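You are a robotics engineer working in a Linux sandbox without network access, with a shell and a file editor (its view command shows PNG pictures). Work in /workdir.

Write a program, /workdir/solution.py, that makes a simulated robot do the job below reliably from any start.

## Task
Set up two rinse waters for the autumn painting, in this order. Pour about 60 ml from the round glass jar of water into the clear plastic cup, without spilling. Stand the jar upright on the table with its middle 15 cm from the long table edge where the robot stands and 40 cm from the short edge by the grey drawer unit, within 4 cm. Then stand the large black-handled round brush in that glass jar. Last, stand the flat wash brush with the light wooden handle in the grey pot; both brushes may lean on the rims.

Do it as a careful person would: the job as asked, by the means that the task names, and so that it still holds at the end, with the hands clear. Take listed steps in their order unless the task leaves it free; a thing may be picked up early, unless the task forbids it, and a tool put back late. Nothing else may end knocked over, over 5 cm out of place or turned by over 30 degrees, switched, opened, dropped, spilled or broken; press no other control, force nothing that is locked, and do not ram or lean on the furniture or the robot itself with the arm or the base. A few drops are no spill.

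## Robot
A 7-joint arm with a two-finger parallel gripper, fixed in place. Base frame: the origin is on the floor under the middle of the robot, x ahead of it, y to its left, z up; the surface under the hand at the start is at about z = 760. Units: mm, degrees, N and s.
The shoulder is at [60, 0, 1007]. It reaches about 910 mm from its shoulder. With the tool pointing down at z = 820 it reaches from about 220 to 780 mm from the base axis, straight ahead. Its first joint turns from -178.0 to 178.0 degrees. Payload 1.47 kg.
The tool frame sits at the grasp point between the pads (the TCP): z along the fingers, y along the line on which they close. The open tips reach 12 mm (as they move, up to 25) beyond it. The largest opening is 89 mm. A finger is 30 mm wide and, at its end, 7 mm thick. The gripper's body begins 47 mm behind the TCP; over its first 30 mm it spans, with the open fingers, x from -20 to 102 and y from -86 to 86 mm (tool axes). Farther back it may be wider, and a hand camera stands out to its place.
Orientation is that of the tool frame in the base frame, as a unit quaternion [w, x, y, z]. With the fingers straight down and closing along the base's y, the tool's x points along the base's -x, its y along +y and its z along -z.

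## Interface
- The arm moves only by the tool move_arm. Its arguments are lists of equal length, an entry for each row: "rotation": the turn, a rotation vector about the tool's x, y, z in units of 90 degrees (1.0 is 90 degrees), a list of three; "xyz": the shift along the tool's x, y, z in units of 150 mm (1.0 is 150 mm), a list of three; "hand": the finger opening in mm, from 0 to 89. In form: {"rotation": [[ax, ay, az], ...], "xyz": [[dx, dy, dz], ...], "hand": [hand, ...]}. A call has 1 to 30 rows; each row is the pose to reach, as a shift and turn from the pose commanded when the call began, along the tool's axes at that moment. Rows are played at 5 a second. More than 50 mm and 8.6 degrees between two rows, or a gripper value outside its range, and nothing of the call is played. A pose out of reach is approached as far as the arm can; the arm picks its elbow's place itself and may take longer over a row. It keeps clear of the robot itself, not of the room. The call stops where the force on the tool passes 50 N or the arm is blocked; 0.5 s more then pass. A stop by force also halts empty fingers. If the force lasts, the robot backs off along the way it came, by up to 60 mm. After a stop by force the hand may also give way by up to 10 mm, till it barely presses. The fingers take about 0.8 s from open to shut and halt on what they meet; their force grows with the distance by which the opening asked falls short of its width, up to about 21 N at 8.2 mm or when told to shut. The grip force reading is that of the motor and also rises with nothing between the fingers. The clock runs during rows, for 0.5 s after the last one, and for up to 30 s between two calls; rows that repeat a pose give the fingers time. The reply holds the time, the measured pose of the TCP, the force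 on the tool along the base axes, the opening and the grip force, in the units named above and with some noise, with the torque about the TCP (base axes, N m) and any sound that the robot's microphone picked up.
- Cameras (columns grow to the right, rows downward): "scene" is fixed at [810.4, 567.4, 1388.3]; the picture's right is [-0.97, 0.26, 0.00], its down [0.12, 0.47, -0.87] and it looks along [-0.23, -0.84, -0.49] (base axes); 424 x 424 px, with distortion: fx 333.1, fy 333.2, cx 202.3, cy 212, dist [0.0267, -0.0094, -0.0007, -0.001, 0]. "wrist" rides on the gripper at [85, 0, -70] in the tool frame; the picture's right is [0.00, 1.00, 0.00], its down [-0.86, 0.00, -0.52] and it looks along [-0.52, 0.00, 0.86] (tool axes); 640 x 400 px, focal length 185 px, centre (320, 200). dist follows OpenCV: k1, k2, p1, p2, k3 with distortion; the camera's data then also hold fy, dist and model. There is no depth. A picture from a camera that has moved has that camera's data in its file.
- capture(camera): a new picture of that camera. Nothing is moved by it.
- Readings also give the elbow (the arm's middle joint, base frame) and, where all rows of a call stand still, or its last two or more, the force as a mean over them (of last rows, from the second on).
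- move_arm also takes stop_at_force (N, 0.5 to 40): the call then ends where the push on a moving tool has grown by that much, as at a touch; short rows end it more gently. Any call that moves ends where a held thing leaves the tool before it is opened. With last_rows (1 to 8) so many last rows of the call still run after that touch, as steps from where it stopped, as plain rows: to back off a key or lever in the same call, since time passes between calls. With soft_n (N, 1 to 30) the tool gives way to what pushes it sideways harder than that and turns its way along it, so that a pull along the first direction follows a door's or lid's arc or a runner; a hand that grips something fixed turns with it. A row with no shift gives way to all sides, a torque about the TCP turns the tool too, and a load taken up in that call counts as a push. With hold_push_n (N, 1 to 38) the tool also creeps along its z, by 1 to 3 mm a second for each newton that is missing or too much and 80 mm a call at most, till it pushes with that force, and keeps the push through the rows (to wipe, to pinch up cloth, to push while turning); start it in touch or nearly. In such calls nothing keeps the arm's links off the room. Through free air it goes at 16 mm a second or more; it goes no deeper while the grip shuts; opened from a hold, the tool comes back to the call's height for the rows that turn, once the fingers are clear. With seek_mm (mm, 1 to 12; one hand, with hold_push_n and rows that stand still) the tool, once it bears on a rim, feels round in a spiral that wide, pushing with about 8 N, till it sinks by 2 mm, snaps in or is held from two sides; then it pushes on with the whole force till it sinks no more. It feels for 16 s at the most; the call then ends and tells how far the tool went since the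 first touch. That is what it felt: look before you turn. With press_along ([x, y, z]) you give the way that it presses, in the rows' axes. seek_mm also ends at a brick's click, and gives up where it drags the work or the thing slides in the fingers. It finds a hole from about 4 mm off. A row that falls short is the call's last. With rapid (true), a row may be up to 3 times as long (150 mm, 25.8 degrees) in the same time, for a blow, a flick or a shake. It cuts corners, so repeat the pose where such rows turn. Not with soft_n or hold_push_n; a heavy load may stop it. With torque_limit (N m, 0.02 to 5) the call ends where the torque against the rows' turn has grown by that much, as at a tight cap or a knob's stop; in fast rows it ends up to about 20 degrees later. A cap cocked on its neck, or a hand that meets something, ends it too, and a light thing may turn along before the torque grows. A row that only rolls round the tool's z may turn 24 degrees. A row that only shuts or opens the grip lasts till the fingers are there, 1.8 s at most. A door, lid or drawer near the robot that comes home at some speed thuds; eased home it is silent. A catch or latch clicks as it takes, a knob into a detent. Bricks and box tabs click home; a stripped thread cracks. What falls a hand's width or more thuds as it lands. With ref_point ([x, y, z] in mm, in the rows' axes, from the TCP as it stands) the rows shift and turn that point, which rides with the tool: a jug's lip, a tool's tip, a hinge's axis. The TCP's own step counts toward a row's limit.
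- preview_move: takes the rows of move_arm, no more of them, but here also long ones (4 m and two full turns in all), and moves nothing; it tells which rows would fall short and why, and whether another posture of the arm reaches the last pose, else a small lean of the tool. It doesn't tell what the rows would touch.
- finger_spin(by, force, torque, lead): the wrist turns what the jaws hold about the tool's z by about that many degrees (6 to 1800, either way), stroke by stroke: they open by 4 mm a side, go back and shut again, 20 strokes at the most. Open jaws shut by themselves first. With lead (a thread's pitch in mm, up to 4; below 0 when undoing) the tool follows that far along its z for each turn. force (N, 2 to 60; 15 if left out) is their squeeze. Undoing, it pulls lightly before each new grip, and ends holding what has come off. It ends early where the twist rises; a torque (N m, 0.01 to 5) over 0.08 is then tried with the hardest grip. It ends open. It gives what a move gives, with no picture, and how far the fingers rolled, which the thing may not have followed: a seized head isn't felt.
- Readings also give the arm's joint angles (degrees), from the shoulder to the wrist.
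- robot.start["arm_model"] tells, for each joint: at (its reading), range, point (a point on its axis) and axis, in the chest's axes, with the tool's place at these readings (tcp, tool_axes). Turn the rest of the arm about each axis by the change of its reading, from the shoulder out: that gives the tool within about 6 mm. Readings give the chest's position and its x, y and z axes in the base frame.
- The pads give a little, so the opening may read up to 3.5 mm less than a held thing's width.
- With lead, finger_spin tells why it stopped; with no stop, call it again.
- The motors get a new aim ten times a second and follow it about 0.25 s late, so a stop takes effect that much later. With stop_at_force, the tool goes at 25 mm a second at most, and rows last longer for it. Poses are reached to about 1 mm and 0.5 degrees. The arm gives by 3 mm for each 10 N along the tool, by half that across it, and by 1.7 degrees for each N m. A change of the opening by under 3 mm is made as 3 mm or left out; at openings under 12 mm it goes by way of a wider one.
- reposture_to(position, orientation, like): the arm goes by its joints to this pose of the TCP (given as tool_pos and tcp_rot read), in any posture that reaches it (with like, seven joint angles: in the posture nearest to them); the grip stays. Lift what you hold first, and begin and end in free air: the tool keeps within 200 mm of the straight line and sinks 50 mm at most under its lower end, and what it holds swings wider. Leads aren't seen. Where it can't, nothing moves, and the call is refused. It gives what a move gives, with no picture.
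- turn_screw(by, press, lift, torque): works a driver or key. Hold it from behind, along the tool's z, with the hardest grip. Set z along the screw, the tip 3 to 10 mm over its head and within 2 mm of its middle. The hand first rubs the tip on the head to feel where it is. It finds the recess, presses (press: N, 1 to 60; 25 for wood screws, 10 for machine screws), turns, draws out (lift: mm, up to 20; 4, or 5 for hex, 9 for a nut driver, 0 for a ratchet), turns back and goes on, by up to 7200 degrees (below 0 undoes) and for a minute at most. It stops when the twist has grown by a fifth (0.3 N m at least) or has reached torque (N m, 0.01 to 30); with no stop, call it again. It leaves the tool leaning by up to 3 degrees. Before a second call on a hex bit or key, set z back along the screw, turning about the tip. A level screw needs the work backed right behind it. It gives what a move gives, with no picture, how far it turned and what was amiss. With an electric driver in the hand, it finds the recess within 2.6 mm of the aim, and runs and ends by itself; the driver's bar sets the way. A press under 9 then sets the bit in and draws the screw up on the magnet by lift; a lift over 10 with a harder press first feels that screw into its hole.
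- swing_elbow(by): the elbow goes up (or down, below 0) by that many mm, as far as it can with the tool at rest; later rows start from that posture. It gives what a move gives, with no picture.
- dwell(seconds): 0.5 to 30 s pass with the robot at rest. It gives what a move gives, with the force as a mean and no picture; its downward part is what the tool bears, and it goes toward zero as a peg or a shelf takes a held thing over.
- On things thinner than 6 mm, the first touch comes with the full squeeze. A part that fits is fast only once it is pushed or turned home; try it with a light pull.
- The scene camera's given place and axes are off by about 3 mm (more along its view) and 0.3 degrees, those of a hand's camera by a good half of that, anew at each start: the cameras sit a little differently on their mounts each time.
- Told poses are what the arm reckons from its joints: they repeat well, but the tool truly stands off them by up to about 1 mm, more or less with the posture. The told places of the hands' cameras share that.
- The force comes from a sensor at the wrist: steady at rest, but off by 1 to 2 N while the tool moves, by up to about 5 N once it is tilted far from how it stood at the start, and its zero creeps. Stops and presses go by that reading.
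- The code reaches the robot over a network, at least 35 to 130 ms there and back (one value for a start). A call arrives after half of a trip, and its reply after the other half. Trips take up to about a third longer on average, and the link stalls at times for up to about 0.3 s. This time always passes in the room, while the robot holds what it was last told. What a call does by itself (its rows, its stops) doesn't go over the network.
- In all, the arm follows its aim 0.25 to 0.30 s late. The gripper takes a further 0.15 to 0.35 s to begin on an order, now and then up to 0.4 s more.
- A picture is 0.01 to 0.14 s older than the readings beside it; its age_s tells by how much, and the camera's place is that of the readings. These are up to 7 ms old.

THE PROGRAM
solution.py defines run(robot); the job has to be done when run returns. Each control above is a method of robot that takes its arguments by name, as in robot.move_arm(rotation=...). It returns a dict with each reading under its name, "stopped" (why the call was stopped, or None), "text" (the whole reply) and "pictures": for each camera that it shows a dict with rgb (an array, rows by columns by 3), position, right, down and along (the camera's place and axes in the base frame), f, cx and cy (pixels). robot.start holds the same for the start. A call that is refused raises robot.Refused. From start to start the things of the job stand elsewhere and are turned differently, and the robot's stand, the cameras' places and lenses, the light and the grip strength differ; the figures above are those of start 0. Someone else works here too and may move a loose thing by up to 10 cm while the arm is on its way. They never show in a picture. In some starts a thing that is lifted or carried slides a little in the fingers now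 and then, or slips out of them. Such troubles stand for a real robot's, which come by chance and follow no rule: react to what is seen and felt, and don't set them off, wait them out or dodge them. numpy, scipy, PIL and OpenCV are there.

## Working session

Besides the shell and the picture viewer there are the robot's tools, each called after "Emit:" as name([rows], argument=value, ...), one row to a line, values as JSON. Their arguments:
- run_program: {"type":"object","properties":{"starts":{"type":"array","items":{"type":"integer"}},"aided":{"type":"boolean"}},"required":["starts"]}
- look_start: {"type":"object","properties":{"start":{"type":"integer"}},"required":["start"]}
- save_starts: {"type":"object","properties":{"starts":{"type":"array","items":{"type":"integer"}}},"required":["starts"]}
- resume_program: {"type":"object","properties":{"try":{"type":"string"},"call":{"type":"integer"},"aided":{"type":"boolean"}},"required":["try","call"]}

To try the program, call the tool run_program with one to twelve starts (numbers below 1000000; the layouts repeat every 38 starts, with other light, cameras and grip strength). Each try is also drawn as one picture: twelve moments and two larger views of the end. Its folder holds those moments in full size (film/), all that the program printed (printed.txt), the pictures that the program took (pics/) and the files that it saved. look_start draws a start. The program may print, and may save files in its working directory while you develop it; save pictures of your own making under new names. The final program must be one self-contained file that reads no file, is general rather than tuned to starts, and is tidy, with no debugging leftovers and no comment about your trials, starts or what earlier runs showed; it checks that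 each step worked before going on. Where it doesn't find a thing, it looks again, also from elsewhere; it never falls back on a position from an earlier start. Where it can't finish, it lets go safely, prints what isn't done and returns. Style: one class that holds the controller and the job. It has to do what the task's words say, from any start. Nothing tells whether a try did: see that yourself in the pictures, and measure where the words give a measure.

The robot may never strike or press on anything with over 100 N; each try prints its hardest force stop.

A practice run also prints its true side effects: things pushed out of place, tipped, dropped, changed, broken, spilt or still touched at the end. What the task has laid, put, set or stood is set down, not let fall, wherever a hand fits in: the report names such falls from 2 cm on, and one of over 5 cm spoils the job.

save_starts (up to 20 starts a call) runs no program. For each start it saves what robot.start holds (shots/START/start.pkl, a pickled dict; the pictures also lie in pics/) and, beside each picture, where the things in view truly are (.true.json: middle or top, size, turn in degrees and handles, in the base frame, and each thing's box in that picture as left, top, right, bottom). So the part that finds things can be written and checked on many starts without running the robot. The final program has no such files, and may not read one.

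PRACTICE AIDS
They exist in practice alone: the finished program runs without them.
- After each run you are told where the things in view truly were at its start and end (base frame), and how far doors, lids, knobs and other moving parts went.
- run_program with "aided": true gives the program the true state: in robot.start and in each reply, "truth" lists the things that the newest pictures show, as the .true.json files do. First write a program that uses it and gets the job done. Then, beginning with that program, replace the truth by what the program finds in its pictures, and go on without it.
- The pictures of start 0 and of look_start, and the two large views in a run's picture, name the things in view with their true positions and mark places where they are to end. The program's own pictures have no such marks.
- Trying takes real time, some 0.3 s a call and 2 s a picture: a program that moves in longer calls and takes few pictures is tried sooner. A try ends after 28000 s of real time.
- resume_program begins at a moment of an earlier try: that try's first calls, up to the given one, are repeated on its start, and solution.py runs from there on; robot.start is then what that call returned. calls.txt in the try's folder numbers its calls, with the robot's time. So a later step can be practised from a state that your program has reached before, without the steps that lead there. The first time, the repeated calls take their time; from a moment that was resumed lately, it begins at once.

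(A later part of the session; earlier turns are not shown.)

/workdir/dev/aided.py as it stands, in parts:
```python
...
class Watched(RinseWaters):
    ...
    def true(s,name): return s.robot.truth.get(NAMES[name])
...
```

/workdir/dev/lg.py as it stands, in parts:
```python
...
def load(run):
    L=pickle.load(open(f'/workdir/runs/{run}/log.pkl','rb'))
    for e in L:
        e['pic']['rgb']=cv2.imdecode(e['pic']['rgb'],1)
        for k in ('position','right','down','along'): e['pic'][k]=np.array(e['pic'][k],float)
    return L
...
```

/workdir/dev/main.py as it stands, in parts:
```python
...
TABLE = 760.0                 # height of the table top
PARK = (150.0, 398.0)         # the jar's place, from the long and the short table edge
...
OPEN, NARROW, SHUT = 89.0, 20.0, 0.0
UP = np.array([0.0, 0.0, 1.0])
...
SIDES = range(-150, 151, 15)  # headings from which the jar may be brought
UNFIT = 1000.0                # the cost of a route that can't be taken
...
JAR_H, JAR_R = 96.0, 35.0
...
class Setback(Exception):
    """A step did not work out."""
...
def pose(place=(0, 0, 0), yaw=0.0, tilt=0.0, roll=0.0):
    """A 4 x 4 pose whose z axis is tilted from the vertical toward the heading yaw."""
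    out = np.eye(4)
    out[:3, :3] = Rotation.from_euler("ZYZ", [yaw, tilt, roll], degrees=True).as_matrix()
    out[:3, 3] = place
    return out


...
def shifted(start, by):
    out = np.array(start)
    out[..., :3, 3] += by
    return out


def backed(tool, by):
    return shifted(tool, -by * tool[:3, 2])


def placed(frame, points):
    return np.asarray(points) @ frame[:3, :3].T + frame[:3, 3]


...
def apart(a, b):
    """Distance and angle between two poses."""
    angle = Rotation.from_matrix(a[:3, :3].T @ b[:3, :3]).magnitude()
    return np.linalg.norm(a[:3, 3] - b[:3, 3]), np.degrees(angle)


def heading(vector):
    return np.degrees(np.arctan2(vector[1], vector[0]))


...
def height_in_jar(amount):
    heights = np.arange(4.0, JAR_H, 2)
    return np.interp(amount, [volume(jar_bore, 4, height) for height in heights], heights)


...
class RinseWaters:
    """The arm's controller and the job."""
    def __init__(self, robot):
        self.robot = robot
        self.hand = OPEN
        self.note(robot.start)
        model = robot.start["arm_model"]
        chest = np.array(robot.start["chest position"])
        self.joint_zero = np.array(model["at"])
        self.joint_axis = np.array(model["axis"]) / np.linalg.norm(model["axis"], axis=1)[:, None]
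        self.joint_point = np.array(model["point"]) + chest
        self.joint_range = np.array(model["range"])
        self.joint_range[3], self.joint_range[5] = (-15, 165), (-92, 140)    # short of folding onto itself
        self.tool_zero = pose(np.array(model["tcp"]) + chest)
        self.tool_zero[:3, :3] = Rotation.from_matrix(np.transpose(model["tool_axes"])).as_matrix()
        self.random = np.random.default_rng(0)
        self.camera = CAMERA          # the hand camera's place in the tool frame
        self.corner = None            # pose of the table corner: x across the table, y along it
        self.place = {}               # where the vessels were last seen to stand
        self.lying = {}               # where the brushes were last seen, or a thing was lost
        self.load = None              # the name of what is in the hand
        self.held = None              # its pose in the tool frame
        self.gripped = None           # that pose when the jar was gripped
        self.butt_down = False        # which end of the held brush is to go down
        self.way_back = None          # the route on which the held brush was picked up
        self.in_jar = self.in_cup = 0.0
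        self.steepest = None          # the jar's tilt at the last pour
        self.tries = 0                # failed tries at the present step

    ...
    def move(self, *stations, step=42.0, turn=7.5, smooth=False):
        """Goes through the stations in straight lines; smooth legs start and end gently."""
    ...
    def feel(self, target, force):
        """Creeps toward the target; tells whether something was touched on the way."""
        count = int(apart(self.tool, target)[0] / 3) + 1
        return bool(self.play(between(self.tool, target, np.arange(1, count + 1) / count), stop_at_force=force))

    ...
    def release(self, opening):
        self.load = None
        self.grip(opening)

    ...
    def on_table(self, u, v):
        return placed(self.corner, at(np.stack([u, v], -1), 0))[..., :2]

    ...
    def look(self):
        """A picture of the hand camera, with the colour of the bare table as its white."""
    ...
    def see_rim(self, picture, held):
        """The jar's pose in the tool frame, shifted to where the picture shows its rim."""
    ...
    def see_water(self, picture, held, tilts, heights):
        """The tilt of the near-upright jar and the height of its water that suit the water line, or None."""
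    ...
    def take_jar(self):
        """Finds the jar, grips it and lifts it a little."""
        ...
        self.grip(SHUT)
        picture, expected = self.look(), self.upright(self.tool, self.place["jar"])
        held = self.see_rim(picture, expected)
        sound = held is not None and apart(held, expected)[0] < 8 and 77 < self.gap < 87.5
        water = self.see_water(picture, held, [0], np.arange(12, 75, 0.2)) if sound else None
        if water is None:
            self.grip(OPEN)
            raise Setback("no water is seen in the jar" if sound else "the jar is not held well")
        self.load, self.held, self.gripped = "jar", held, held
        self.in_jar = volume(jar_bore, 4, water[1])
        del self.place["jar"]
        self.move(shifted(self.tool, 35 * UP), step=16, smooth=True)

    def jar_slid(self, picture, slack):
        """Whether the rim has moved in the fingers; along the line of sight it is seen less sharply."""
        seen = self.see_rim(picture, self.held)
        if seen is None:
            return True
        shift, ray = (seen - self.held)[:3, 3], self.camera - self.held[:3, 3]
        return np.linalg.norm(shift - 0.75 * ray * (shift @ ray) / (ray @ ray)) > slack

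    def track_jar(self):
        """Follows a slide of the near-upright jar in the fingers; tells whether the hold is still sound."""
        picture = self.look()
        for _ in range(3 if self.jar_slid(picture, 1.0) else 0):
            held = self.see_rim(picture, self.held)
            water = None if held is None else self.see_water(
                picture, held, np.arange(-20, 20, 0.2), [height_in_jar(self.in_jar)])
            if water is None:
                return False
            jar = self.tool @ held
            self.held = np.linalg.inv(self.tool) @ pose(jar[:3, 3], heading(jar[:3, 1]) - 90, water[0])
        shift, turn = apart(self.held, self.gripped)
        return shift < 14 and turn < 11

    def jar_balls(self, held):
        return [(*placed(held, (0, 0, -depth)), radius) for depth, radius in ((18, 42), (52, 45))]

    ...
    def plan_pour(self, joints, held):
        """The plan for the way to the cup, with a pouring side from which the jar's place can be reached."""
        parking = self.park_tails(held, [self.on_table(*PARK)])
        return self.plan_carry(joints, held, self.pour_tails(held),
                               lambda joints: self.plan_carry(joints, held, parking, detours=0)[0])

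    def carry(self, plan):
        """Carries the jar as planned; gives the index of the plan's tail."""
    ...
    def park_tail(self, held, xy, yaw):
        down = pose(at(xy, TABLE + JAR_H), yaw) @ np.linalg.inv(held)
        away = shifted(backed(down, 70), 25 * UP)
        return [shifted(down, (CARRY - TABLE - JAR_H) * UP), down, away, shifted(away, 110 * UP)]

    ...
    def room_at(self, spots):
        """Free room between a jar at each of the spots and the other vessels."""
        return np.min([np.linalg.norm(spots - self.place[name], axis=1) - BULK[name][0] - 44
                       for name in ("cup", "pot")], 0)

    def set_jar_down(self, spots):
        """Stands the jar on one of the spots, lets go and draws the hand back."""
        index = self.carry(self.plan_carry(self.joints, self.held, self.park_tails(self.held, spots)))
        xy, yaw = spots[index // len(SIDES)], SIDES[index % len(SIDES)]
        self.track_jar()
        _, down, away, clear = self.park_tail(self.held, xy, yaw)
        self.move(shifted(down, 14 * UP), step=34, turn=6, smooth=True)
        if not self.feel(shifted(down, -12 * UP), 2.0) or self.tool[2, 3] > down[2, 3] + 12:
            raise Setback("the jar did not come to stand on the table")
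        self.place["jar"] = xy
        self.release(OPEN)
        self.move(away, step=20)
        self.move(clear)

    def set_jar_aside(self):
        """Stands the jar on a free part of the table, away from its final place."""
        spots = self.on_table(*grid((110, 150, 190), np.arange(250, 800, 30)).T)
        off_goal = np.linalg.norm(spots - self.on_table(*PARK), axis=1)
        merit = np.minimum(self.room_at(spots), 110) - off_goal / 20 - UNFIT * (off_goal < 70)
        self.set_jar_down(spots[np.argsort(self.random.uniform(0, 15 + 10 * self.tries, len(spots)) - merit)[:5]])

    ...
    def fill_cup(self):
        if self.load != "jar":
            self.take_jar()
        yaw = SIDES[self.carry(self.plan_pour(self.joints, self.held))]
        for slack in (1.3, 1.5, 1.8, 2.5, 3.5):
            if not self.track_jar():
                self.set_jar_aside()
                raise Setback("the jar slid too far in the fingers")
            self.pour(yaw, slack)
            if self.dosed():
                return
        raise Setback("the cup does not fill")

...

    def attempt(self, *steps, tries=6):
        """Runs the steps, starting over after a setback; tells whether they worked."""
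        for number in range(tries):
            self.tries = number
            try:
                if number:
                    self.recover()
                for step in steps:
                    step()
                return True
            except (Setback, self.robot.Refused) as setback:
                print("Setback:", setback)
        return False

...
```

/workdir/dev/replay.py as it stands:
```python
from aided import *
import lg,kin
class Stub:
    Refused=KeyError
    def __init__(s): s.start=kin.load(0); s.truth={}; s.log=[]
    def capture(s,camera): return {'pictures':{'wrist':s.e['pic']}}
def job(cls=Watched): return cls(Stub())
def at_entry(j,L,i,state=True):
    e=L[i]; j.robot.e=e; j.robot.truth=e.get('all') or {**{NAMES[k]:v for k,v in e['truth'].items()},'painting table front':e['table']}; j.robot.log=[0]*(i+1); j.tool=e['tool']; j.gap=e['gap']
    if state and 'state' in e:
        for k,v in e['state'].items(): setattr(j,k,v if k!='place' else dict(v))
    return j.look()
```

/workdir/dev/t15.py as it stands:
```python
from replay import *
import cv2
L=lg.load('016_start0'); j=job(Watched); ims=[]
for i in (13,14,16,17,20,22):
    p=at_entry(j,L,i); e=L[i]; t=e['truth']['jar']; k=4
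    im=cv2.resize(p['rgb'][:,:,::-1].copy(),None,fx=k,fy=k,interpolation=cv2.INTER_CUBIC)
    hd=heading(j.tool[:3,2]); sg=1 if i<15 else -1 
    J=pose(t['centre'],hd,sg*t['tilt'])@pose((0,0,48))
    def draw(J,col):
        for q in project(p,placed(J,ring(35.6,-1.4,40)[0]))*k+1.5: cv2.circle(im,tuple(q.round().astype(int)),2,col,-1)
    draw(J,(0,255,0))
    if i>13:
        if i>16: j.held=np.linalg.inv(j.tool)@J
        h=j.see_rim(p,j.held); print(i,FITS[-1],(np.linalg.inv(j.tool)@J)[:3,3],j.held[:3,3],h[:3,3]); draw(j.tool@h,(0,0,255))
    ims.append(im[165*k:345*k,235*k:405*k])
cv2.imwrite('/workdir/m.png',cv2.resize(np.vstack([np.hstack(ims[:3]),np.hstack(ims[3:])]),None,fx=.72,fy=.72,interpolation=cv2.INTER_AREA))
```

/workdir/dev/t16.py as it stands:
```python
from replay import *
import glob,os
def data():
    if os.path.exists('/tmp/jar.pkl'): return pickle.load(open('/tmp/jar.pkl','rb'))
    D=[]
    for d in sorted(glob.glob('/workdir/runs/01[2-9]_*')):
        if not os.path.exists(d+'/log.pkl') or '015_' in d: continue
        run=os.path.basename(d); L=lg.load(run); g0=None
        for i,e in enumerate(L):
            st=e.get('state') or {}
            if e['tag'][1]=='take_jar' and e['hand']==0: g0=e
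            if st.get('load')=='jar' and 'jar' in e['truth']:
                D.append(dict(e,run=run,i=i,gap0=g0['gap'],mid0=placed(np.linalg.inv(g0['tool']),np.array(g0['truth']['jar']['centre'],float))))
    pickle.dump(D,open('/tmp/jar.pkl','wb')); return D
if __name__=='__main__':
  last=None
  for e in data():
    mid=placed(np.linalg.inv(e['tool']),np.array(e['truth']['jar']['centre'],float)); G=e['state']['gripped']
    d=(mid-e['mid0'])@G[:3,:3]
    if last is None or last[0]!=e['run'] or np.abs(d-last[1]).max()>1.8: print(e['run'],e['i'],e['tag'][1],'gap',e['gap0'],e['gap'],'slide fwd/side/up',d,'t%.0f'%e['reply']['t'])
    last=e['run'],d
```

```bash
cd /workdir/dev && python3 t16.py | head -80; python3 t15.py; cat ../runs/016_start0/printed.txt | head -40
```

```text
012_start0 10 track_jar gap 84.8 84.8 slide fwd/side/up [ 0.2 -0.5 -0.7] t51
012_start0 11 pour gap 84.8 84.0 slide fwd/side/up [ 0.2 -0.9 -2.7] t54
012_start0 14 pour gap 84.8 82.5 slide fwd/side/up [ 2.4 -1.  -8.6] t72
012_start30 10 track_jar gap 86.4 84.7 slide fwd/side/up [ 3.1 -0.6 -1.7] t81
012_start30 15 track_jar gap 86.4 81.9 slide fwd/side/up [ 8.1 -0.6 -6.4] t110
012_start34 10 track_jar gap 85.1 82.3 slide fwd/side/up [  0.7  -1.2 -10.8] t87
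013_start13 10 track_jar gap 84.8 84.8 slide fwd/side/up [ 0.5  0.1 -0.4] t62
013_start2 10 track_jar gap 84.7 84.7 slide fwd/side/up [-1.  -1.5 -1.4] t75
013_start30 10 track_jar gap 86.4 84.0 slide fwd/side/up [ 3.9 -0.7 -3.8] t83
013_start30 13 pour gap 86.4 81.6 slide fwd/side/up [ 7.8  0.3 -6.3] t97
013_start34 10 track_jar gap 85.1 85.1 slide fwd/side/up [ 0.3 -1.3  0.3] t90
013_start34 15 track_jar gap 85.1 81.5 slide fwd/side/up [  1.   -1.7 -11.9] t127
013_start7 10 track_jar gap 84.8 84.8 slide fwd/side/up [ 0.2  0.5 -0.2] t76
014_start22 9 track_jar gap 86.4 86.4 slide fwd/side/up [ 0.  -1.  -0.2] t69
014_start31 9 track_jar gap 85.2 85.2 slide fwd/side/up [-0.7 -0.4  0.8] t75
014_start31 13 pour gap 85.2 84.0 slide fwd/side/up [ 1.4 -0.1 -3.8] t94
014_start31 14 track_jar gap 85.2 80.8 slide fwd/side/up [  2.5  -0.3 -16.4] t107
014_start35 9 track_jar gap 85.1 85.1 slide fwd/side/up [-0.4 -1.  -1. ] t54
016_start0 14 track_jar gap 85.5 81.5 slide fwd/side/up [ -2.9  -0.3 -13. ] t82
016_start0 15 pour gap 85.5 80.5 slide fwd/side/up [ -2.5  -0.7 -16.7] t86
016_start0 19 track_jar gap 85.5 79.2 slide fwd/side/up [ -1.7  -0.3 -20.4] t114
016_start0 20 track_jar gap 85.5 77.2 slide fwd/side/up [ -2.5  -1.1 -25.8] t128
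016_start0 21 track_jar gap 85.5 75.2 slide fwd/side/up [ -2.1  -0.5 -31.5] t133
016_start0 24 track_jar gap 85.5 74.0 slide fwd/side/up [ -2.3  -0.9 -34.4] t163
016_start0 28 track_jar gap 85.5 74.0 slide fwd/side/up [  0.3  -0.6 -34.9] t197
016_start11 9 track_jar gap 86.5 86.5 slide fwd/side/up [ 0.6  0.1 -0.3] t82
016_start22 9 track_jar gap 85.1 85.1 slide fwd/side/up [0.7 0.  0.5] t78
016_start27 9 track_jar gap 85.3 85.3 slide fwd/side/up [0.5 0.7 0.2] t72
016_start31 9 track_jar gap 86.4 83.6 slide fwd/side/up [ 5.4 -0.3 -5.2] t78
016_start31 13 track_jar gap 86.4 80.4 slide fwd/side/up [ 10.2   0.3 -10.7] t104
14 0.5271277799066936 [20.8  0.  -9.4] [ 34.4  -0.  -11.8] [ 21.6  -0.4 -10.4]
16 0.4830090078491582 [ 16.    0.3 -11.3] [ 20.8  -0.5 -10.2] [ 2.6 -1.  -2.8]
17 0.4566929082305495 [  9.3   0.3 -21.3] [  9.3   0.3 -21.3] [-0.1 -0.7 -4.6]
20 0.4060113945891604 [ -1.2   0.9 -21.4] [ -1.2   0.9 -21.4] [-9.   0.2 -3. ]
22 0.47367027052083166 [ -4.9   1.2 -17.8] [ -4.9   1.2 -17.8] [-15.3   0.5  -3.1]
cam [ 1.8  0.4 -1.6] 0.71; corner [ 2.9 -0.6] 0.2 0.91 0.74; pot #3 1.3 0.66; cup #3 0.4 0.48; [n7 t13]; jar #4 0.4 0.51;   !! call 24 ['play', 'follow', 'move', 'take_jar'] stopped in row 4: the held thing left the tool; the commanded pose is now the measured one
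Setback: the jar left the fingers
jar #9 0.3 0.56; 
in jar 156.5 pitch 20 g85.5; carry 33 dq 3; SLID #14 g81.5 0.53; track True 13.7/1.9 tilt 1.6/1 g81.5 0.55; SLID #15 g80.5 0.48; SLID #16 g80.5 0.48; track False 36.3/12.6 tilt 10.4/3 g80.5 0.51; carry 24 dq 1; SLID #17 g80.5 0.48; track False 36.8/14.5 tilt 2.0/7 g80.5 0.47; Setback: the jar did not come to stand on the table
carry 22 dq 1; track False 36.8/14.5 tilt 0.4/9 g80.5 0.45; carry 21 dq 2; SLID #19 g79.2 0.48; track False 39.6/16.0 tilt 1.2/8 g79.2 0.48; Setback: the jar did not come to stand on the table
carry 22 dq 2; SLID #20 g77.2 0.41; track False 43.7/14.4 tilt 1.6/7 g77.2 0.41; carry 21 dq 3; SLID #21 g75.2 0.50; track False 50.7/16.6 tilt 2.2/3 g75.2 0.50; Setback: the jar did not come to stand on the table
carry 23 dq 3; track False 50.7/16.6 tilt 0.2/5 g75.2 0.47; carry 27 dq 1; SLID #23 g75.2 0.45; track False 51.5/17.2 tilt 0.4/5 g75.2 0.45; Setback: the jar did not come to stand on the table
carry 23 dq 1; SLID #24 g74.0 0.51; track False 54.7/18.1 tilt 1.0/3 g74.0 0.51; carry 22 dq 2; track False 54.7/18.1 tilt 0.2/4 g74.0 0.48; Setback: the jar did not come to stand on the table
[n92 t173]; carry 16 dq 1; track False 54.7/18.1 tilt 0.1/4 g74.0 0.50; Setback: the jar did not come to stand on the table
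carry 16 dq 1; SLID #27 g74.0 0.57; track False 72.5/37.2 tilt 19.4/4 g74.0 0.48; Setback: the jar did not come to stand on the table
carry 14 dq 0; SLID #28 g74.0 0.48; track False 61.2/31.7 tilt 5.2/20 g74.0 0.53; Setback: the jar did not come to stand on the table
[n112 t203]; Not done: pour about 60 ml into the cup; stand the jar at its place; stand the round brush in the jar; stand the flat brush in the pot
```

View /workdir/m.png

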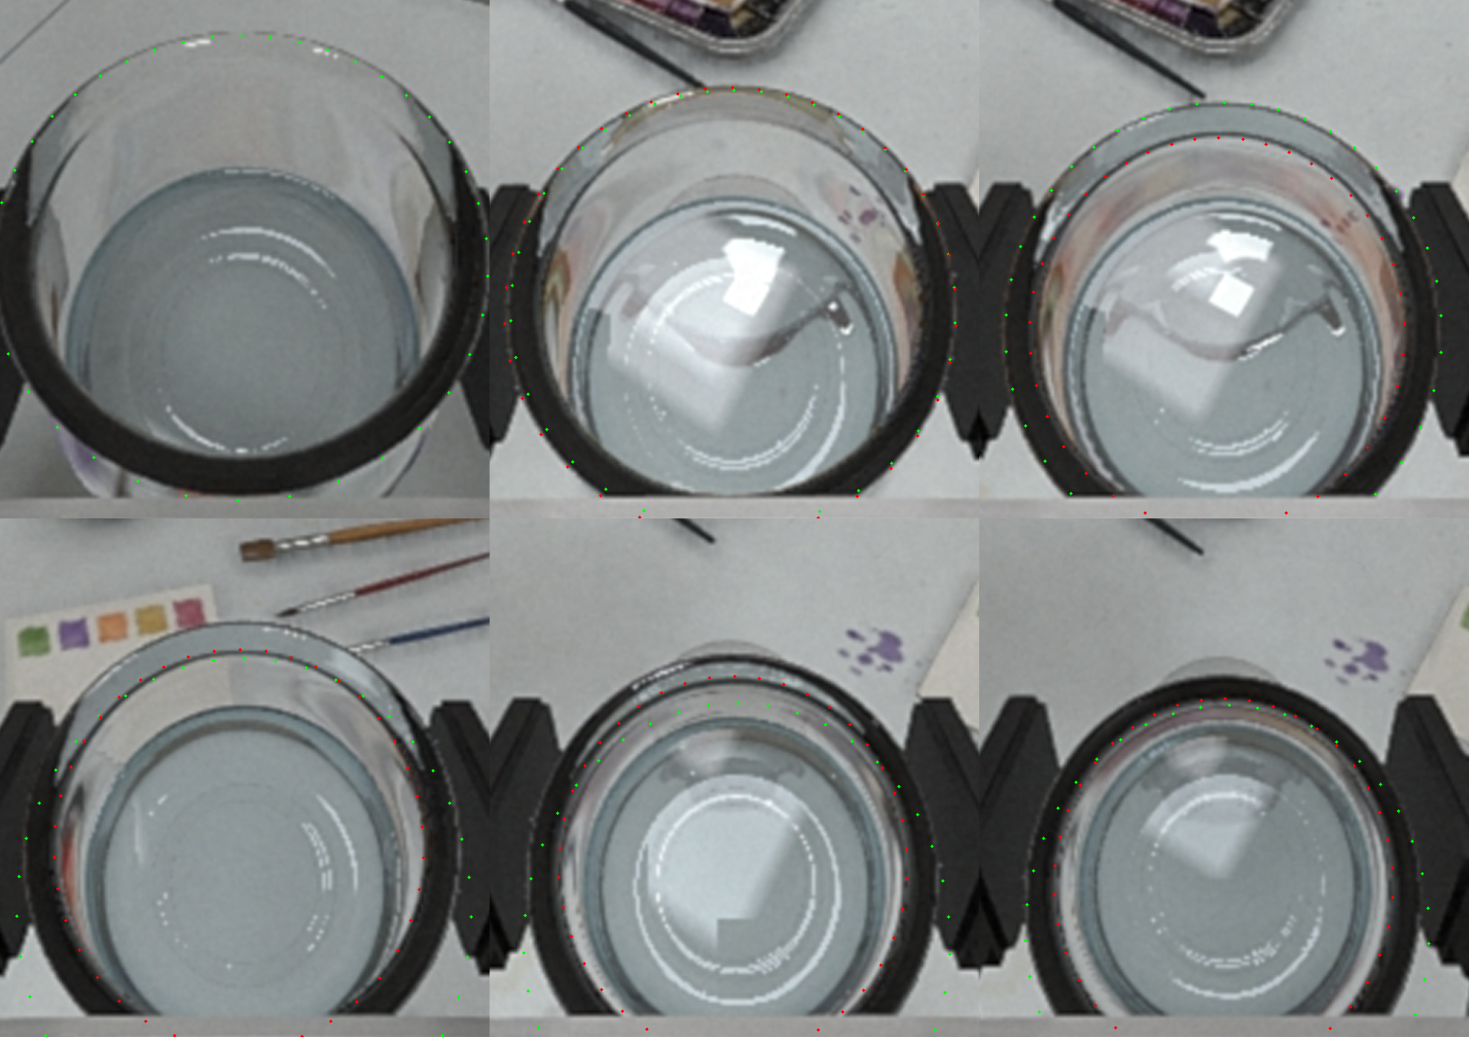

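```bash
cd /workdir/dev && cat > t17.py <<'E'
import pickle,glob,os,numpy as np
np.set_printoptions(precision=1,suppress=True,linewidth=170)
for d in sorted(glob.glob('/workdir/runs/01[2-9]_*')):
    if not os.path.exists(d+'/calls.pkl'): continue
    C=pickle.load(open(d+'/calls.pkl','rb'))
    for k,(n,tag,r,name,kw) in enumerate(C):
        if 'feel' in tag and 'set_jar_down' in tag:
            p=C[k-1][2]; q=C[k+1][2]
            print(os.path.basename(d),n,'before',np.array(p['contact_force']),'after',np.array(r['contact_force']),'next',np.array(q['contact_force']),'dz %.1f'%(r['tool_pos'][2]-p['tool_pos'][2]),'z %.1f'%r['tool_pos'][2],'g',r['finger_gap'],bool(r['stopped']))
E
python3 t17.py; grep -h -o "track [TF][a-z]* [0-9./]* tilt [0-9./]* g[0-9.]*" ../runs/01[2-6]_start{30,31,34}/printed.txt 2>/dev/null
```

```text
track True 4.7/1.7 tilt 1.4/1 g84.7
track True 11.8/1.4 tilt 0.6/1 g81.9
track True 5.8/2.7 tilt 2.6/2 g84.0
track True 11.4/3.1 tilt 0.2/1 g81.6
track True 11.4/3.1 tilt 0.1/1 g81.6
track False 17.3/1.2 tilt 1.0/1 g80.8
track True 9.5/0.5 tilt 0.2/2 g83.6
track False 19.6/4.4 tilt 4.2/6 g80.4
track True 10.8/0.3 tilt 0.4/1 g82.3
track True 10.8/0.3 tilt 0.2/1 g82.0
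track True 13.2/1.8 tilt 1.6/1 g81.5Traceback (most recent call last):
  File "/workdir/dev/t17.py", line 6, in <module>
    for k,(n,tag,r,name,kw) in enumerate(C):
          ^^^^^^^^^^^^^^^^^
ValueError: not enough values to unpack (expected 5, got 3)
```

```bash
cd /workdir/dev && sed -i 's/for k,(n,tag,r,name,kw) in enumerate(C):/for k,(n,tag,r,*_) in enumerate(C):/' t17.py && python3 t17.py
```

```text
012_start0 46 before [ 1.5 -0.3 -4.7] after [ 1.5 -0.5 -4.4] next [ 1.8 -0.5 -2.1] dz -10.6 z 831.2 g 81.5 True
012_start30 47 before [ 2.5 -2.8 -2.1] after [ 2.4 -2.6 -2.4] next [ 2.4 -2.4  0.4] dz -12.6 z 824.4 g 81.9 True
012_start34 42 before [ 0.5 -1.9 -2. ] after [ 1.  -1.9 -2. ] next [ 0.9 -2.2  0.9] dz -13.1 z 829.4 g 82.0 True
013_start13 45 before [-1. -2. -5.] after [-1.4 -2.2 -3.4] next [-1.  -2.1 -2.2] dz -12.6 z 819.6 g 84.8 True
013_start2 45 before [-0.1  0.  -2.1] after [-0.3  0.3 -1.7] next [-0.3  0.3  0.8] dz -12.4 z 819.1 g 84.7 True
013_start30 54 before [ 2.3 -2.8 -2.5] after [ 2.5 -2.8 -2.3] next [ 2.4 -2.5  0.4] dz -11.7 z 825.2 g 81.6 True
013_start34 47 before [ 0.7 -2.  -1.8] after [ 0.8 -1.6 -2.1] next [ 0.5 -2.   0.7] dz -13.3 z 832.0 g 81.5 True
013_start7 48 before [ 0.   0.6 -2.5] after [ 0.   0.5 -2.6] next [0.1 0.6 0.1] dz -12.9 z 819.1 g 84.8 True
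014_start22 45 before [ 0.   0.2 -2.7] after [ 0.4 -0.1 -2.6] next [ 0.3 -0.1  0.4] dz -11.6 z 819.1 g 86.4 True
014_start31 45 before [-0.3  0.2 -2.5] after [-0.4  0.2 -2.5] next [-0.4  0.1  0.2] dz -13.2 z 834.8 g 80.8 True
014_start35 44 before [-0.6  0.1 -2.2] after [-0.5  0.1 -2.3] next [-0.7  0.2  0.4] dz -12.9 z 819.1 g 85.1 True
016_start0 56 before [ 0.9 -0.3 -5.8] after [ 0.7 -0.5 -6.3] next [ 0.8  0.3 -5.8] dz -24.3 z 844.3 g 80.5 False
016_start0 65 before [ 0.6  0.  -5.8] after [ 0.9 -0.4 -5.7] next [ 0.5 -0.4 -6. ] dz -26.2 z 845.0 g 79.2 False
016_start0 74 before [ 1.2 -0.7 -5.1] after [ 1.1 -0.6 -5.4] next [ 1.3 -0.6 -5.4] dz -24.9 z 855.4 g 75.2 False
016_start0 83 before [ 1.9 -0.1 -2.4] after [ 2.3 -0.3 -2.4] next [ 2.  -0.3 -2.8] dz -25.1 z 856.7 g 75.2 False
016_start0 92 before [ 0.9 -0.6 -5.1] after [ 1.2 -0.5 -5.4] next [ 0.8 -0.2 -5.6] dz -26.1 z 858.2 g 74.0 False
016_start0 98 before [ 0.8 -0.4 -5.7] after [ 1.4 -0.5 -5.5] next [ 1.4 -0.4 -5.5] dz -25.2 z 858.8 g 74.0 False
016_start0 105 before [ 0.4 -0.3 -4.6] after [ 0.6 -0.3 -4.8] next [ 0.6 -0.3 -4.8] dz -25.9 z 870.5 g 74.0 FalseTraceback (most recent call last):
  File "/workdir/dev/t17.py", line 8, in <module>
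    p=C[k-1][2]; q=C[k+1][2]
                   ~^^^^^
IndexError: list index out of range
```

```bash
cd /workdir/dev && cat > t18.py <<'E'
import json,glob,numpy as np,collections
np.set_printoptions(precision=0,suppress=True,linewidth=170)
R=collections.defaultdict(list)
for s in range(38):
    T={}
    for f in glob.glob(f'/workdir/shots/{s}/pics/*.true.json'):
        d=json.load(open(f)); d=d if isinstance(d,list) else d.get('things',d)
        for t in d: T[t['name']]=t
    t=T['painting table front']; c=np.array([t['top'][0]-135,t['top'][1]-885])
    for n,t in T.items():
        p=t.get('centre') or t.get('top')
        if p is None or 'size' not in t or not 755<p[2]<900: continue
        p=np.array(p[:2])-c; y=np.radians(t.get('yaw',0)); a,b=t['size'][:2]
        pts=[p+i*a/2*np.array([np.cos(y),np.sin(y)])+j*b/2*np.array([-np.sin(y),np.cos(y)]) for i in(-1,1) for j in(-1,1)]
        R[n]+=pts
for n,p in R.items():
    p=np.array(p)
    if p[:,0].min()<420 and p[:,1].max()>0 and p[:,1].min()<1000: print(n,p.min(0),p.max(0))
E
python3 t18.py
```

```text
clear plastic cup [ -9. 466.] [290. 894.]
painting table front [10. 85.] [ 260. 1685.]
large round brush [305. 613.] [349. 847.]
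flat wash brush [152. -21.] [447. 357.]
grey brush pot [-14.  13.] [273. 321.]
colour swatch panel [274. 287.] [386. 443.]
autumn painting [346. 850.] [ 570. 1154.]
mixing tray [381. 639.] [603. 765.]
paint palette [342. 596.] [654. 802.]
rigger brush [293.  55.] [307. 255.]
fine round brush [337.  60.] [353. 250.]
```

```bash
cd /workdir/dev && cp main.py main_v3.py && python3 - <<'E'
s=open('main.py').read()
def rep(a,b):
    global s
    assert s.count(a)==1,(s.count(a),a)
    s=s.replace(a,b)
rep('''        self.gripped = None           # that pose when the jar was gripped
''','''        self.gripped = None           # that pose when the jar was gripped
        self.first_gap = OPEN         # the fingers' opening at that moment
''')
rep('''        self.load, self.held, self.gripped = "jar", held, held
''','''        self.load, self.held, self.gripped, self.first_gap = "jar", held, held, self.gap
''')
a=s.index('    def track_jar(self):'); b=s.index('    def jar_balls(')
s=s[:a]+'''    def sunk(self):
        """How far the jar has sunk in the fingers, which close on its tapered wall as it does."""
        return 3.1 * max(self.first_gap - self.gap, 0)

    def see_jar(self, picture):
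        """The pose in the tool frame of the held, near-upright jar, from its rim and its water; or None."""
        held = self.held
        for _ in range(3 if self.jar_slid(picture, 1.0) else 0):
            held = self.see_rim(picture, held)
            water = None if held is None else self.see_water(
                picture, held, np.arange(-20, 20, 0.2), [height_in_jar(self.in_jar)])
            if water is None:
                return None
            jar = self.tool @ held
            held = np.linalg.inv(self.tool) @ pose(jar[:3, 3], heading(jar[:3, 1]) - 90, water[0])
        return held

    def track_jar(self):
        """Follows a slide of the jar in the fingers; tells whether the hold is still sound.

        Where the picture and the fingers' opening disagree, the opening is believed."""
        seen, sunk = self.see_jar(self.look()), self.sunk()
        shift, turn = (np.inf, 0) if seen is None else apart(seen, self.gripped)
        agreed = sunk / 2 - 3 < shift < sunk + 6 and turn < 11 and sunk < 20
        self.held = seen if agreed else self.gripped @ pose(-sunk * UP)
        return agreed and shift < 14

'''+s[b:]
rep('''        _, down, away, clear = self.park_tail(self.held, xy, yaw)
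        self.move(shifted(down, 14 * UP), step=34, turn=6, smooth=True)
        if not self.feel(shifted(down, -12 * UP), 2.0) or self.tool[2, 3] > down[2, 3] + 12:
            raise Setback("the jar did not come to stand on the table")
        self.place["jar"] = xy
        self.release(OPEN)
        self.move(away, step=20)
        self.move(clear)
''','''        down = self.park_tail(self.held, xy, yaw)[1]
        self.move(shifted(down, 28 * UP), step=34, turn=6, smooth=True)
        touched = self.feel(shifted(down, -(12 + self.sunk()) * UP), 2.0)
        if not touched or (self.tool @ self.gripped)[2, 3] > TABLE + JAR_H + self.sunk() + 9 + self.tries:
            raise Setback("the jar did not come to stand on the table")
        self.place["jar"] = xy
        self.release(OPEN)
        away = shifted(backed(self.tool, 70), 25 * UP)
        self.move(away, step=20)
        self.move(shifted(away, 110 * UP))
''')
rep('''np.arange(250, 800, 30)).T)
        off_goal = np.linalg.norm(spots - self.on_table(*PARK), axis=1)
        merit = np.minimum(self.room_at(spots), 110) - off_goal / 20 - UNFIT * (off_goal < 70)
''','''np.arange(475, 840, 30)).T)
        merit = np.minimum(self.room_at(spots), 110) - np.linalg.norm(spots - self.on_table(*PARK), axis=1) / 20
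''')
rep('''        if self.load != "jar":
            self.take_jar()
        yaw = SIDES[self.carry(self.plan_pour(self.joints, self.held))]
        for slack in (1.3, 1.5, 1.8, 2.5, 3.5):
            if not self.track_jar():
                self.set_jar_aside()
                raise Setback("the jar slid too far in the fingers")
''','''        """Brings the jar to the cup and pours; a jar that has slid far is first stood down and gripped anew."""
        if self.load == "jar" and not self.track_jar():
            self.set_jar_aside()
        if self.load != "jar":
            self.take_jar()
        yaw = SIDES[self.carry(self.plan_pour(self.joints, self.held))]
        for slack in (1.3, 1.5, 1.8, 2.5, 3.5):
            if not self.track_jar():
                raise Setback("the jar slid too far in the fingers")
''')
rep("def attempt(self, *steps, tries=6):","def attempt(self, *steps, tries=8):")
open('main.py','w').write(s)
E
cat > t19.py <<'E'
from t16 import *
j=job(Watched); last=None
for e in data():
    if e['tag'][1]!='track_jar': continue
    p=at_entry(j,[e],0); j.first_gap=e['gap0']
    if last!=e['run']: H=j.gripped
    last=e['run']; j.held=H
    r=RinseWaters.track_jar(j); H=j.held; J=j.tool@H; t=e['truth']['jar']
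    print(e['run'],e['i'],r,'sunk %.1f'%j.sunk(),'shift %.1f turn %.1f'%apart(H,j.gripped),'err',(placed(J,(0,0,-48))-t['centre'])@J[:3,:3],'tilt %.1f/%s'%(np.degrees(np.arccos(min(J[2,2],1))),t['tilt']))
E
python3 t19.py
```

```text
012_start0 10 True sunk 0.0 shift 0.0 turn 0.0 err [-0.1 -0.   0.7] tilt 0.3/0
SLID #0 g82.5 0.56; 012_start0 15 True sunk 7.1 shift 8.8 turn 3.4 err [ 1.5 -0.3  0. ] tilt 3.4/2
SLID #0 g84.7 0.63; 012_start30 10 True sunk 5.3 shift 4.7 turn 1.7 err [-0.8  0.   0.6] tilt 1.4/1
SLID #0 g81.9 0.57; 012_start30 15 True sunk 14.0 shift 11.8 turn 1.4 err [0.2 0.1 0.8] tilt 0.6/1
SLID #0 g82.3 0.66; 012_start34 10 True sunk 8.7 shift 10.8 turn 0.3 err [0.6 0.2 0.8] tilt 0.4/1
012_start34 14 True sunk 9.6 shift 10.8 turn 0.3 err [0.5 0.1 1. ] tilt 0.2/1
013_start13 10 True sunk 0.0 shift 0.0 turn 0.0 err [0.3 0.6 0.7] tilt 0.2/0
013_start13 15 True sunk 0.0 shift 0.0 turn 0.0 err [ 0.1 -0.4  0.6] tilt 0.1/0
013_start2 10 True sunk 0.0 shift 0.0 turn 0.0 err [1.  0.7 1.7] tilt 0.3/0
013_start2 15 True sunk 0.0 shift 0.0 turn 0.0 err [0.1 0.5 1. ] tilt 0.2/0
SLID #0 g84.0 0.65; 013_start30 10 True sunk 7.4 shift 5.8 turn 2.7 err [-1.1  0.7  1.6] tilt 2.6/2
SLID #0 g81.6 0.59; 013_start30 14 True sunk 14.9 shift 11.4 turn 3.1 err [-1.   0.4  0.9] tilt 0.2/1
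013_start30 18 True sunk 14.9 shift 11.4 turn 3.1 err [-1.5  0.5  0.9] tilt 0.1/1
013_start34 10 True sunk 0.0 shift 0.0 turn 0.0 err [ 0.4 -0.2  0.3] tilt 0.3/0
SLID #0 g81.5 0.62; 013_start34 15 True sunk 11.2 shift 13.2 turn 1.8 err [ 2.2  0.  -0.8] tilt 1.6/1
013_start7 10 True sunk 0.0 shift 0.0 turn 0.0 err [ 0.4 -0.1  0. ] tilt 0.1/0
013_start7 15 True sunk 0.0 shift 0.0 turn 0.0 err [0.3 0.2 0.4] tilt 0.0/0
014_start22 9 True sunk 0.0 shift 0.0 turn 0.0 err [0.5 0.9 1.1] tilt 0.4/1
014_start22 14 True sunk 0.0 shift 0.0 turn 0.0 err [-0.1  0.1  0.6] tilt 0.2/0
014_start31 9 True sunk 0.0 shift 0.0 turn 0.0 err [0.9 0.1 0.2] tilt 0.1/0
SLID #0 g80.8 0.66; 014_start31 14 False sunk 13.6 shift 17.3 turn 1.2 err [1.3 0.1 0.3] tilt 1.0/1
014_start35 9 True sunk 0.0 shift 0.0 turn 0.0 err [0.5 0.2 1.3] tilt 0.4/0
014_start35 14 True sunk 0.0 shift 0.0 turn 0.0 err [ 0.8 -0.2  1.4] tilt 0.1/0
SLID #0 g81.5 0.53; 016_start0 14 True sunk 12.4 shift 13.7 turn 1.9 err [1.4 0.5 0.3] tilt 1.6/1
SLID #0 g80.5 0.48; 016_start0 16 False sunk 15.5 shift 15.5 turn 0.0 err [1.5 0.3 1.7] tilt 2.2/3
SLID #0 g80.5 0.48; 016_start0 17 False sunk 15.5 shift 15.5 turn 0.0 err [1.5 0.5 2. ] tilt 12.5/7
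SLID #0 g80.5 0.48; 016_start0 18 False sunk 15.5 shift 15.5 turn 0.0 err [1.3 0.3 2.8] tilt 14.1/9
SLID #0 g79.2 0.45; 016_start0 19 False sunk 19.5 shift 19.5 turn 0.0 err [1.8 0.  1.5] tilt 14.8/8
SLID #0 g77.2 0.44; 016_start0 20 False sunk 25.7 shift 25.7 turn 0.0 err [2.5 0.8 0.6] tilt 16.0/7
SLID #0 g75.2 0.51; 016_start0 21 False sunk 31.9 shift 31.9 turn 0.0 err [2.2 0.2 0.2] tilt 14.4/3
SLID #0 g75.2 0.51; 016_start0 22 False sunk 31.9 shift 31.9 turn 0.0 err [ 1.6  1.1 -0.3] tilt 16.4/5
SLID #0 g75.2 0.46; 016_start0 23 False sunk 31.9 shift 31.9 turn 0.0 err [ 2.4  1.2 -0.4] tilt 16.8/5
SLID #0 g74.0 0.54; 016_start0 24 False sunk 35.6 shift 35.7 turn 0.0 err [ 2.3  0.6 -0.6] tilt 17.1/3
SLID #0 g74.0 0.54; 016_start0 25 False sunk 35.6 shift 35.7 turn 0.0 err [ 1.2  0.7 -0.7] tilt 18.1/4
SLID #0 g74.0 0.54; 016_start0 26 False sunk 35.6 shift 35.7 turn 0.0 err [ 1.8 -0.2 -0.4] tilt 18.2/4
SLID #0 g74.0 0.55; 016_start0 27 False sunk 35.6 shift 35.7 turn 0.0 err [ 1.9  0.9 -0.7] tilt 17.8/4
SLID #0 g74.0 0.54; 016_start0 28 False sunk 35.6 shift 35.7 turn 0.0 err [-0.3  0.3 -0.1] tilt 36.9/20
016_start11 9 True sunk 0.0 shift 0.0 turn 0.0 err [-0.4 -0.4  1.3] tilt 0.3/0
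016_start11 14 True sunk 0.0 shift 0.0 turn 0.0 err [0.2 0.  1.3] tilt 0.2/0
016_start22 9 True sunk 0.0 shift 0.0 turn 0.0 err [-0.2  0.2  0.5] tilt 0.1/0
016_start22 14 True sunk 0.0 shift 0.0 turn 0.0 err [-0.1  0.5  0.4] tilt 0.2/0
016_start27 9 True sunk 0.0 shift 0.0 turn 0.0 err [-0.7  0.1  0.9] tilt 0.2/0
016_start27 14 True sunk 0.0 shift 0.0 turn 0.0 err [-0.3 -0.5  1.2] tilt 0.5/1
SLID #0 g83.6 0.66; 016_start31 9 True sunk 8.7 shift 9.5 turn 0.5 err [ 1.8  0.3 -0.4] tilt 0.2/2
SLID #0 g80.4 0.46; 016_start31 13 False sunk 18.6 shift 19.6 turn 4.4 err [2.4 0.  0.2] tilt 4.2/6
```

Emit:
run_program(starts=[0,31,34], aided=true)

```text
start 0: the program ran to its end; ended at 234 s after 130 calls; force stops 0; side effects: none; picture: runs/017_start0/film.png
truly, at the start (base frame, mm): glass water jar middle [943.0, 16.0, 808.0], turned 151.0 degrees; clear plastic cup middle [377.0, -277.0, 808.0], turned -123.0 degrees; painting table front top [325.0, 80.0, 760.0], turned -90.0 degrees; large round brush middle [517.0, -75.0, 766.0], turned 82.0 degrees; flat wash brush middle [580.0, -650.0, 766.0], turned 86.0 degrees; grey brush pot middle [328.0, -712.0, 820.0], turned 7.0 degrees; colour swatch panel middle [520.0, -440.0, 762.0], turned -93.0 degrees
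truly, at the end (base frame, mm): glass water jar middle [339.0, -408.0, 808.0], turned 157.0 degrees; clear plastic cup middle [377.0, -277.0, 808.0], turned -123.0 degrees; painting table front top [325.0, 80.0, 760.0], turned -90.0 degrees; large round brush middle [312.0, -424.0, 865.0], turned 30.0 degrees; flat wash brush middle [348.0, -720.0, 854.0], turned -15.0 degrees; grey brush pot middle [329.0, -714.0, 820.0], turned 9.0 degrees; rigger brush middle [490.0, -650.0, 763.0], turned 88.0 degrees
truly, parts that move: easel top clamp slides from 0 (shut) to 85 (open) mm: -0 at the start, -0 to -0 on the way, -0 at the end; easel prop turns from 0 (shut) to -30 (open) degrees: 0.2 at the start, 0.2 to 0.2 on the way, 0.2 at the end; easel frame turns from 33 (shut) to 60 (open) degrees: 33.2 at the start, 33.2 to 33.2 on the way, 33.2 at the end; water spray bottle trigger turns from 0 (shut) to 20 (open) degrees: -0 at the start, -0 to -0 on the way, -0 at the end; dial turns from 0 (shut) to 355 (open) degrees: 0 at the start, 0 to 0 on the way, 0 at the end
cam [ 1.7  0.6 -1.7] 0.70; corner [ 1.4 -0. ] 0.1 0.89 0.74; pot #3 1.4 0.67; cup #3 0.5 0.48; [n7 t13]; jar #4 0.8 0.51; 
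in jar 155.5 pitch 20 g83.5; carry 31 dq 3; IN CUP None 0.08 after None; SLID #11 g82.8 0.61; SLID #12 g82.8 0.56; track True 1.7/0.4 tilt 0.4/2 g82.8 0.57; IN CUP None 0.09 after None; SLID #14 g81.5 0.55; SLID #15 g81.5 0.47; track True 7.2/7.9 tilt 7.2/5 g81.5 0.56; SLID #16 g81.5 0.58; track True 7.2/7.9 tilt 0.3/2 g81.5 0.57; IN CUP None 0.08 after None; IN CUP 57.5 0.52 after 73.7; [n52 t101]; carry 27 dq 0; track True 7.2/7.9 tilt 0.2/2 g81.5 0.57; [n61 t116]; round #23 [ 2.6 -1.3 -0.1] 0.91; round #24 [-1.2 -0.4 -0.3] 0.90; round #25 [-2.2 -0.3  0. ] 0.77; lean 0 cant -0 g9.5; jar #26 0.6 0.60; TURNED 56/0.87; jar #27 0.4 0.65; 9/0.91; 3/0.90; 3/0.90; stands True 0.75 
; [n92 t162]; flat  #31 [ 2.1  0.1 -0.2] 0.84; flat  #32 [-0.7 -0.5 -0.4] 0.98; flat  #33 [-2.4  0.8  0.7] 0.79; Setback: the flat brush is not where it was
flat  #34 [ 2.4 -0.7  0.2] 0.85; flat  #35 [ 1.1 -0.3  0.4] 0.94; flat  #36 [1.8 0.5 0.5] 0.89; lean 11 cant -7 g9.2; pot #37 3.2 0.53; 6/0.83; 3/0.84; 8/0.89; stands True 0.76 
; [n130 t233]; Done, with about 57 ml in the cup.

start 31: the program ran to its end; ended at 217 s after 109 calls; force stops 0; side effects: none; picture: runs/017_start31/film.png
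truly, at the start (base frame, mm): glass water jar middle [815.0, -125.0, 808.0], turned -46.0 degrees; clear plastic cup middle [230.0, 144.0, 808.0], turned 74.0 degrees; painting table front top [325.0, 280.0, 760.0], turned -90.0 degrees; large round brush middle [517.0, 125.0, 766.0], turned 82.0 degrees; flat wash brush middle [580.0, -450.0, 766.0], turned 86.0 degrees; grey brush pot middle [353.0, -340.0, 820.0], turned -4.0 degrees; rigger brush middle [490.0, -450.0, 763.0], turned 88.0 degrees; colour swatch panel middle [520.0, -240.0, 762.0], turned -93.0 degrees; fine round brush middle [535.0, -450.0, 763.0], turned 93.0 degrees
truly, at the end (base frame, mm): glass water jar middle [341.0, -207.0, 808.0], turned -136.0 degrees; clear plastic cup middle [230.0, 144.0, 808.0], turned 74.0 degrees; painting table front top [325.0, 280.0, 760.0], turned -90.0 degrees; large round brush middle [311.0, -215.0, 865.0], turned 17.0 degrees; flat wash brush middle [367.0, -325.0, 854.0], turned 44.0 degrees; grey brush pot middle [353.0, -340.0, 820.0], turned -4.0 degrees; rigger brush middle [490.0, -450.0, 763.0], turned 88.0 degrees; colour swatch panel middle [520.0, -240.0, 762.0], turned -93.0 degrees; fine round brush middle [535.0, -450.0, 763.0], turned 93.0 degrees
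truly, parts that move: water spray bottle trigger turns from 0 (shut) to 20 (open) degrees: -0 at the start, -0 to -0 on the way, -0 at the end; easel frame turns from 33 (shut) to 60 (open) degrees: 33.2 at the start, 33.2 to 33.2 on the way, 33.2 at the end; easel top clamp slides from 0 (shut) to 85 (open) mm: -0 at the start, -0 to -0 on the way, -0 at the end; dial turns from 0 (shut) to 355 (open) degrees: 0 at the start, 0 to 0 on the way, 0 at the end
cam [-0.5 -0.6  2.1] 0.62; corner [-0.5 -2.7] 0.0 0.79 0.94; pot #3 1.3 0.72; cup #3 0.5 0.36; [n7 t13]; jar #4 0.3 0.53; 
in jar 153.4 pitch 28 g86.4; carry 77 dq 13; SLID #9 g85.2 0.64; track True 3.5/0.1 tilt 0.0/1 g85.2 0.64; IN CUP None 0.06 after None; IN CUP 54.0 0.41 after 74.1; IN CUP 65.9 0.45 after 74.4; [n40 t102]; carry 51 dq 1; SLID #14 g84.0 0.65; track True 9.0/1.0 tilt 1.0/2 g84.0 0.66; [n50 t122]; round #16 [ 3.2 -0.1 -0.2] 0.91; round #17 [1.7 0.2 0.3] 0.89; round #18 [ 0.4 -0.2  0.1] 0.77; lean 0 cant -0 g10.0; jar #19 0.3 0.55; TURNED 84/0.77 OFF 6; jar #20 0.1 0.63; 0/0.88; 1/0.90; 4/0.89; stands True 0.74 
; [n81 t172]; flat  #24 [ 2.1 -1.3 -0.2] 0.94; flat  #25 [ 7.8 -1.2 -0. ] 0.88; flat  #26 [ 3.2 -0.2  0.3] 0.82; lean 5 cant -0 g9.6; pot #27 4.4 0.59; 4/0.87; 8/0.80; 6/0.77; stands True 0.74 
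; [n109 t216]; Done, with about 66 ml in the cup.

start 34: the program ran to its end; ended at 236 s after 121 calls; force stops 0; side effects: none; picture: runs/017_start34/film.png
truly, at the start (base frame, mm): glass water jar middle [935.0, 84.0, 808.0], turned 120.0 degrees; clear plastic cup middle [235.0, 218.0, 808.0], turned -24.0 degrees; painting table front top [325.0, 580.0, 760.0], turned -90.0 degrees; large round brush middle [517.0, 425.0, 766.0], turned 82.0 degrees; flat wash brush middle [577.0, -139.0, 766.0], turned -86.0 degrees; grey brush pot middle [408.0, -142.0, 820.0], turned -90.0 degrees; water spray bottle trigger middle [709.0, -201.0, 940.0], turned to -0.0 degrees (shut 0.0, open 20.0); rigger brush middle [490.0, -150.0, 763.0], turned 88.0 degrees; colour swatch panel middle [520.0, 60.0, 762.0], turned -93.0 degrees; fine round brush middle [535.0, -150.0, 763.0], turned 93.0 degrees
truly, at the end (base frame, mm): glass water jar middle [341.0, 94.0, 808.0], turned 10.0 degrees; clear plastic cup middle [235.0, 218.0, 808.0], turned -24.0 degrees; painting table front top [325.0, 580.0, 760.0], turned -90.0 degrees; large round brush middle [332.0, 64.0, 866.0], turned 77.0 degrees; flat wash brush middle [389.0, -153.0, 854.0], turned -149.0 degrees; grey brush pot middle [407.0, -143.0, 820.0], turned -91.0 degrees; rigger brush middle [490.0, -150.0, 763.0], turned 88.0 degrees; water spray bottle trigger middle [709.0, -201.0, 940.0], turned to -0.0 degrees (shut 0.0, open 20.0); fine round brush middle [535.0, -150.0, 763.0], turned 93.0 degrees; water spray bottle middle [720.0, -230.0, 872.0], turned -70.0 degrees
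truly, parts that move: water spray bottle trigger turns from 0 (shut) to 20 (open) degrees: -0 at the start, -0 to -0 on the way, -0 at the end; dial turns from 0 (shut) to 355 (open) degrees: 0 at the start, 0 to 0 on the way, 0 at the end; easel frame turns from 33 (shut) to 60 (open) degrees: 33.2 at the start, 33.2 to 33.2 on the way, 33.2 at the end; easel top clamp slides from 0 (shut) to 85 (open) mm: -0 at the start, -0 to -0 on the way, -0 at the end
cam [-0.7  1.9  1.6] 0.69; corner [-2.5 -2.7] -0.3 0.67 0.84; pot #3 0.3 0.62; cup #3 1.8 0.50; [n7 t21]; jar #4 1.0 0.51; 
in jar 151.3 pitch 28 g85.1; carry 41 dq 14; SLID #9 g82.3 0.64; track True 9.4/0.2 tilt 0.2/1 g82.3 0.64; IN CUP None 0.13 after None; IN CUP 54.7 0.58 after 74.4; IN CUP 68.0 0.61 after 74.7; [n40 t106]; carry 38 dq 3; SLID #14 g80.1 0.64; track False 20.4/1.4 tilt 1.4/1 g80.1 0.65; [n50 t126]; round #16 [ 0.5 -0.6 -0.3] 0.92; round #17 [-1.9 -1.3 -0.3] 0.89; round #18 [-1.7 -0.7 -0.1] 0.77; lean 0 cant 0 g10.1; jar #19 0.5 0.59; TURNED 59/0.88; jar #20 0.6 0.64; 0/0.94; 0/0.93; 2/0.92; stands True 0.75 
; [n81 t171]; flat  #24 [ 2.1 -0.   0.4] 0.98; flat  #25 [ 1.8 -0.2  0.4] 0.95; flat  #26 [-1.6 -0.1 -0. ] 0.80; Setback: the flat brush is not where it was
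flat  #27 [1.9 0.3 0.2] 0.98; flat  #28 [2.2 0.5 0.2] 0.96; flat  #29 [3.2 0.2 0.3] 0.86; lean 5 cant 7 g9.5; pot #30 4.3 0.58; 2/0.80; 8/0.84; 4/0.70; stands True 0.91 
; [n121 t236]; Done, with about 68 ml in the cup.
```

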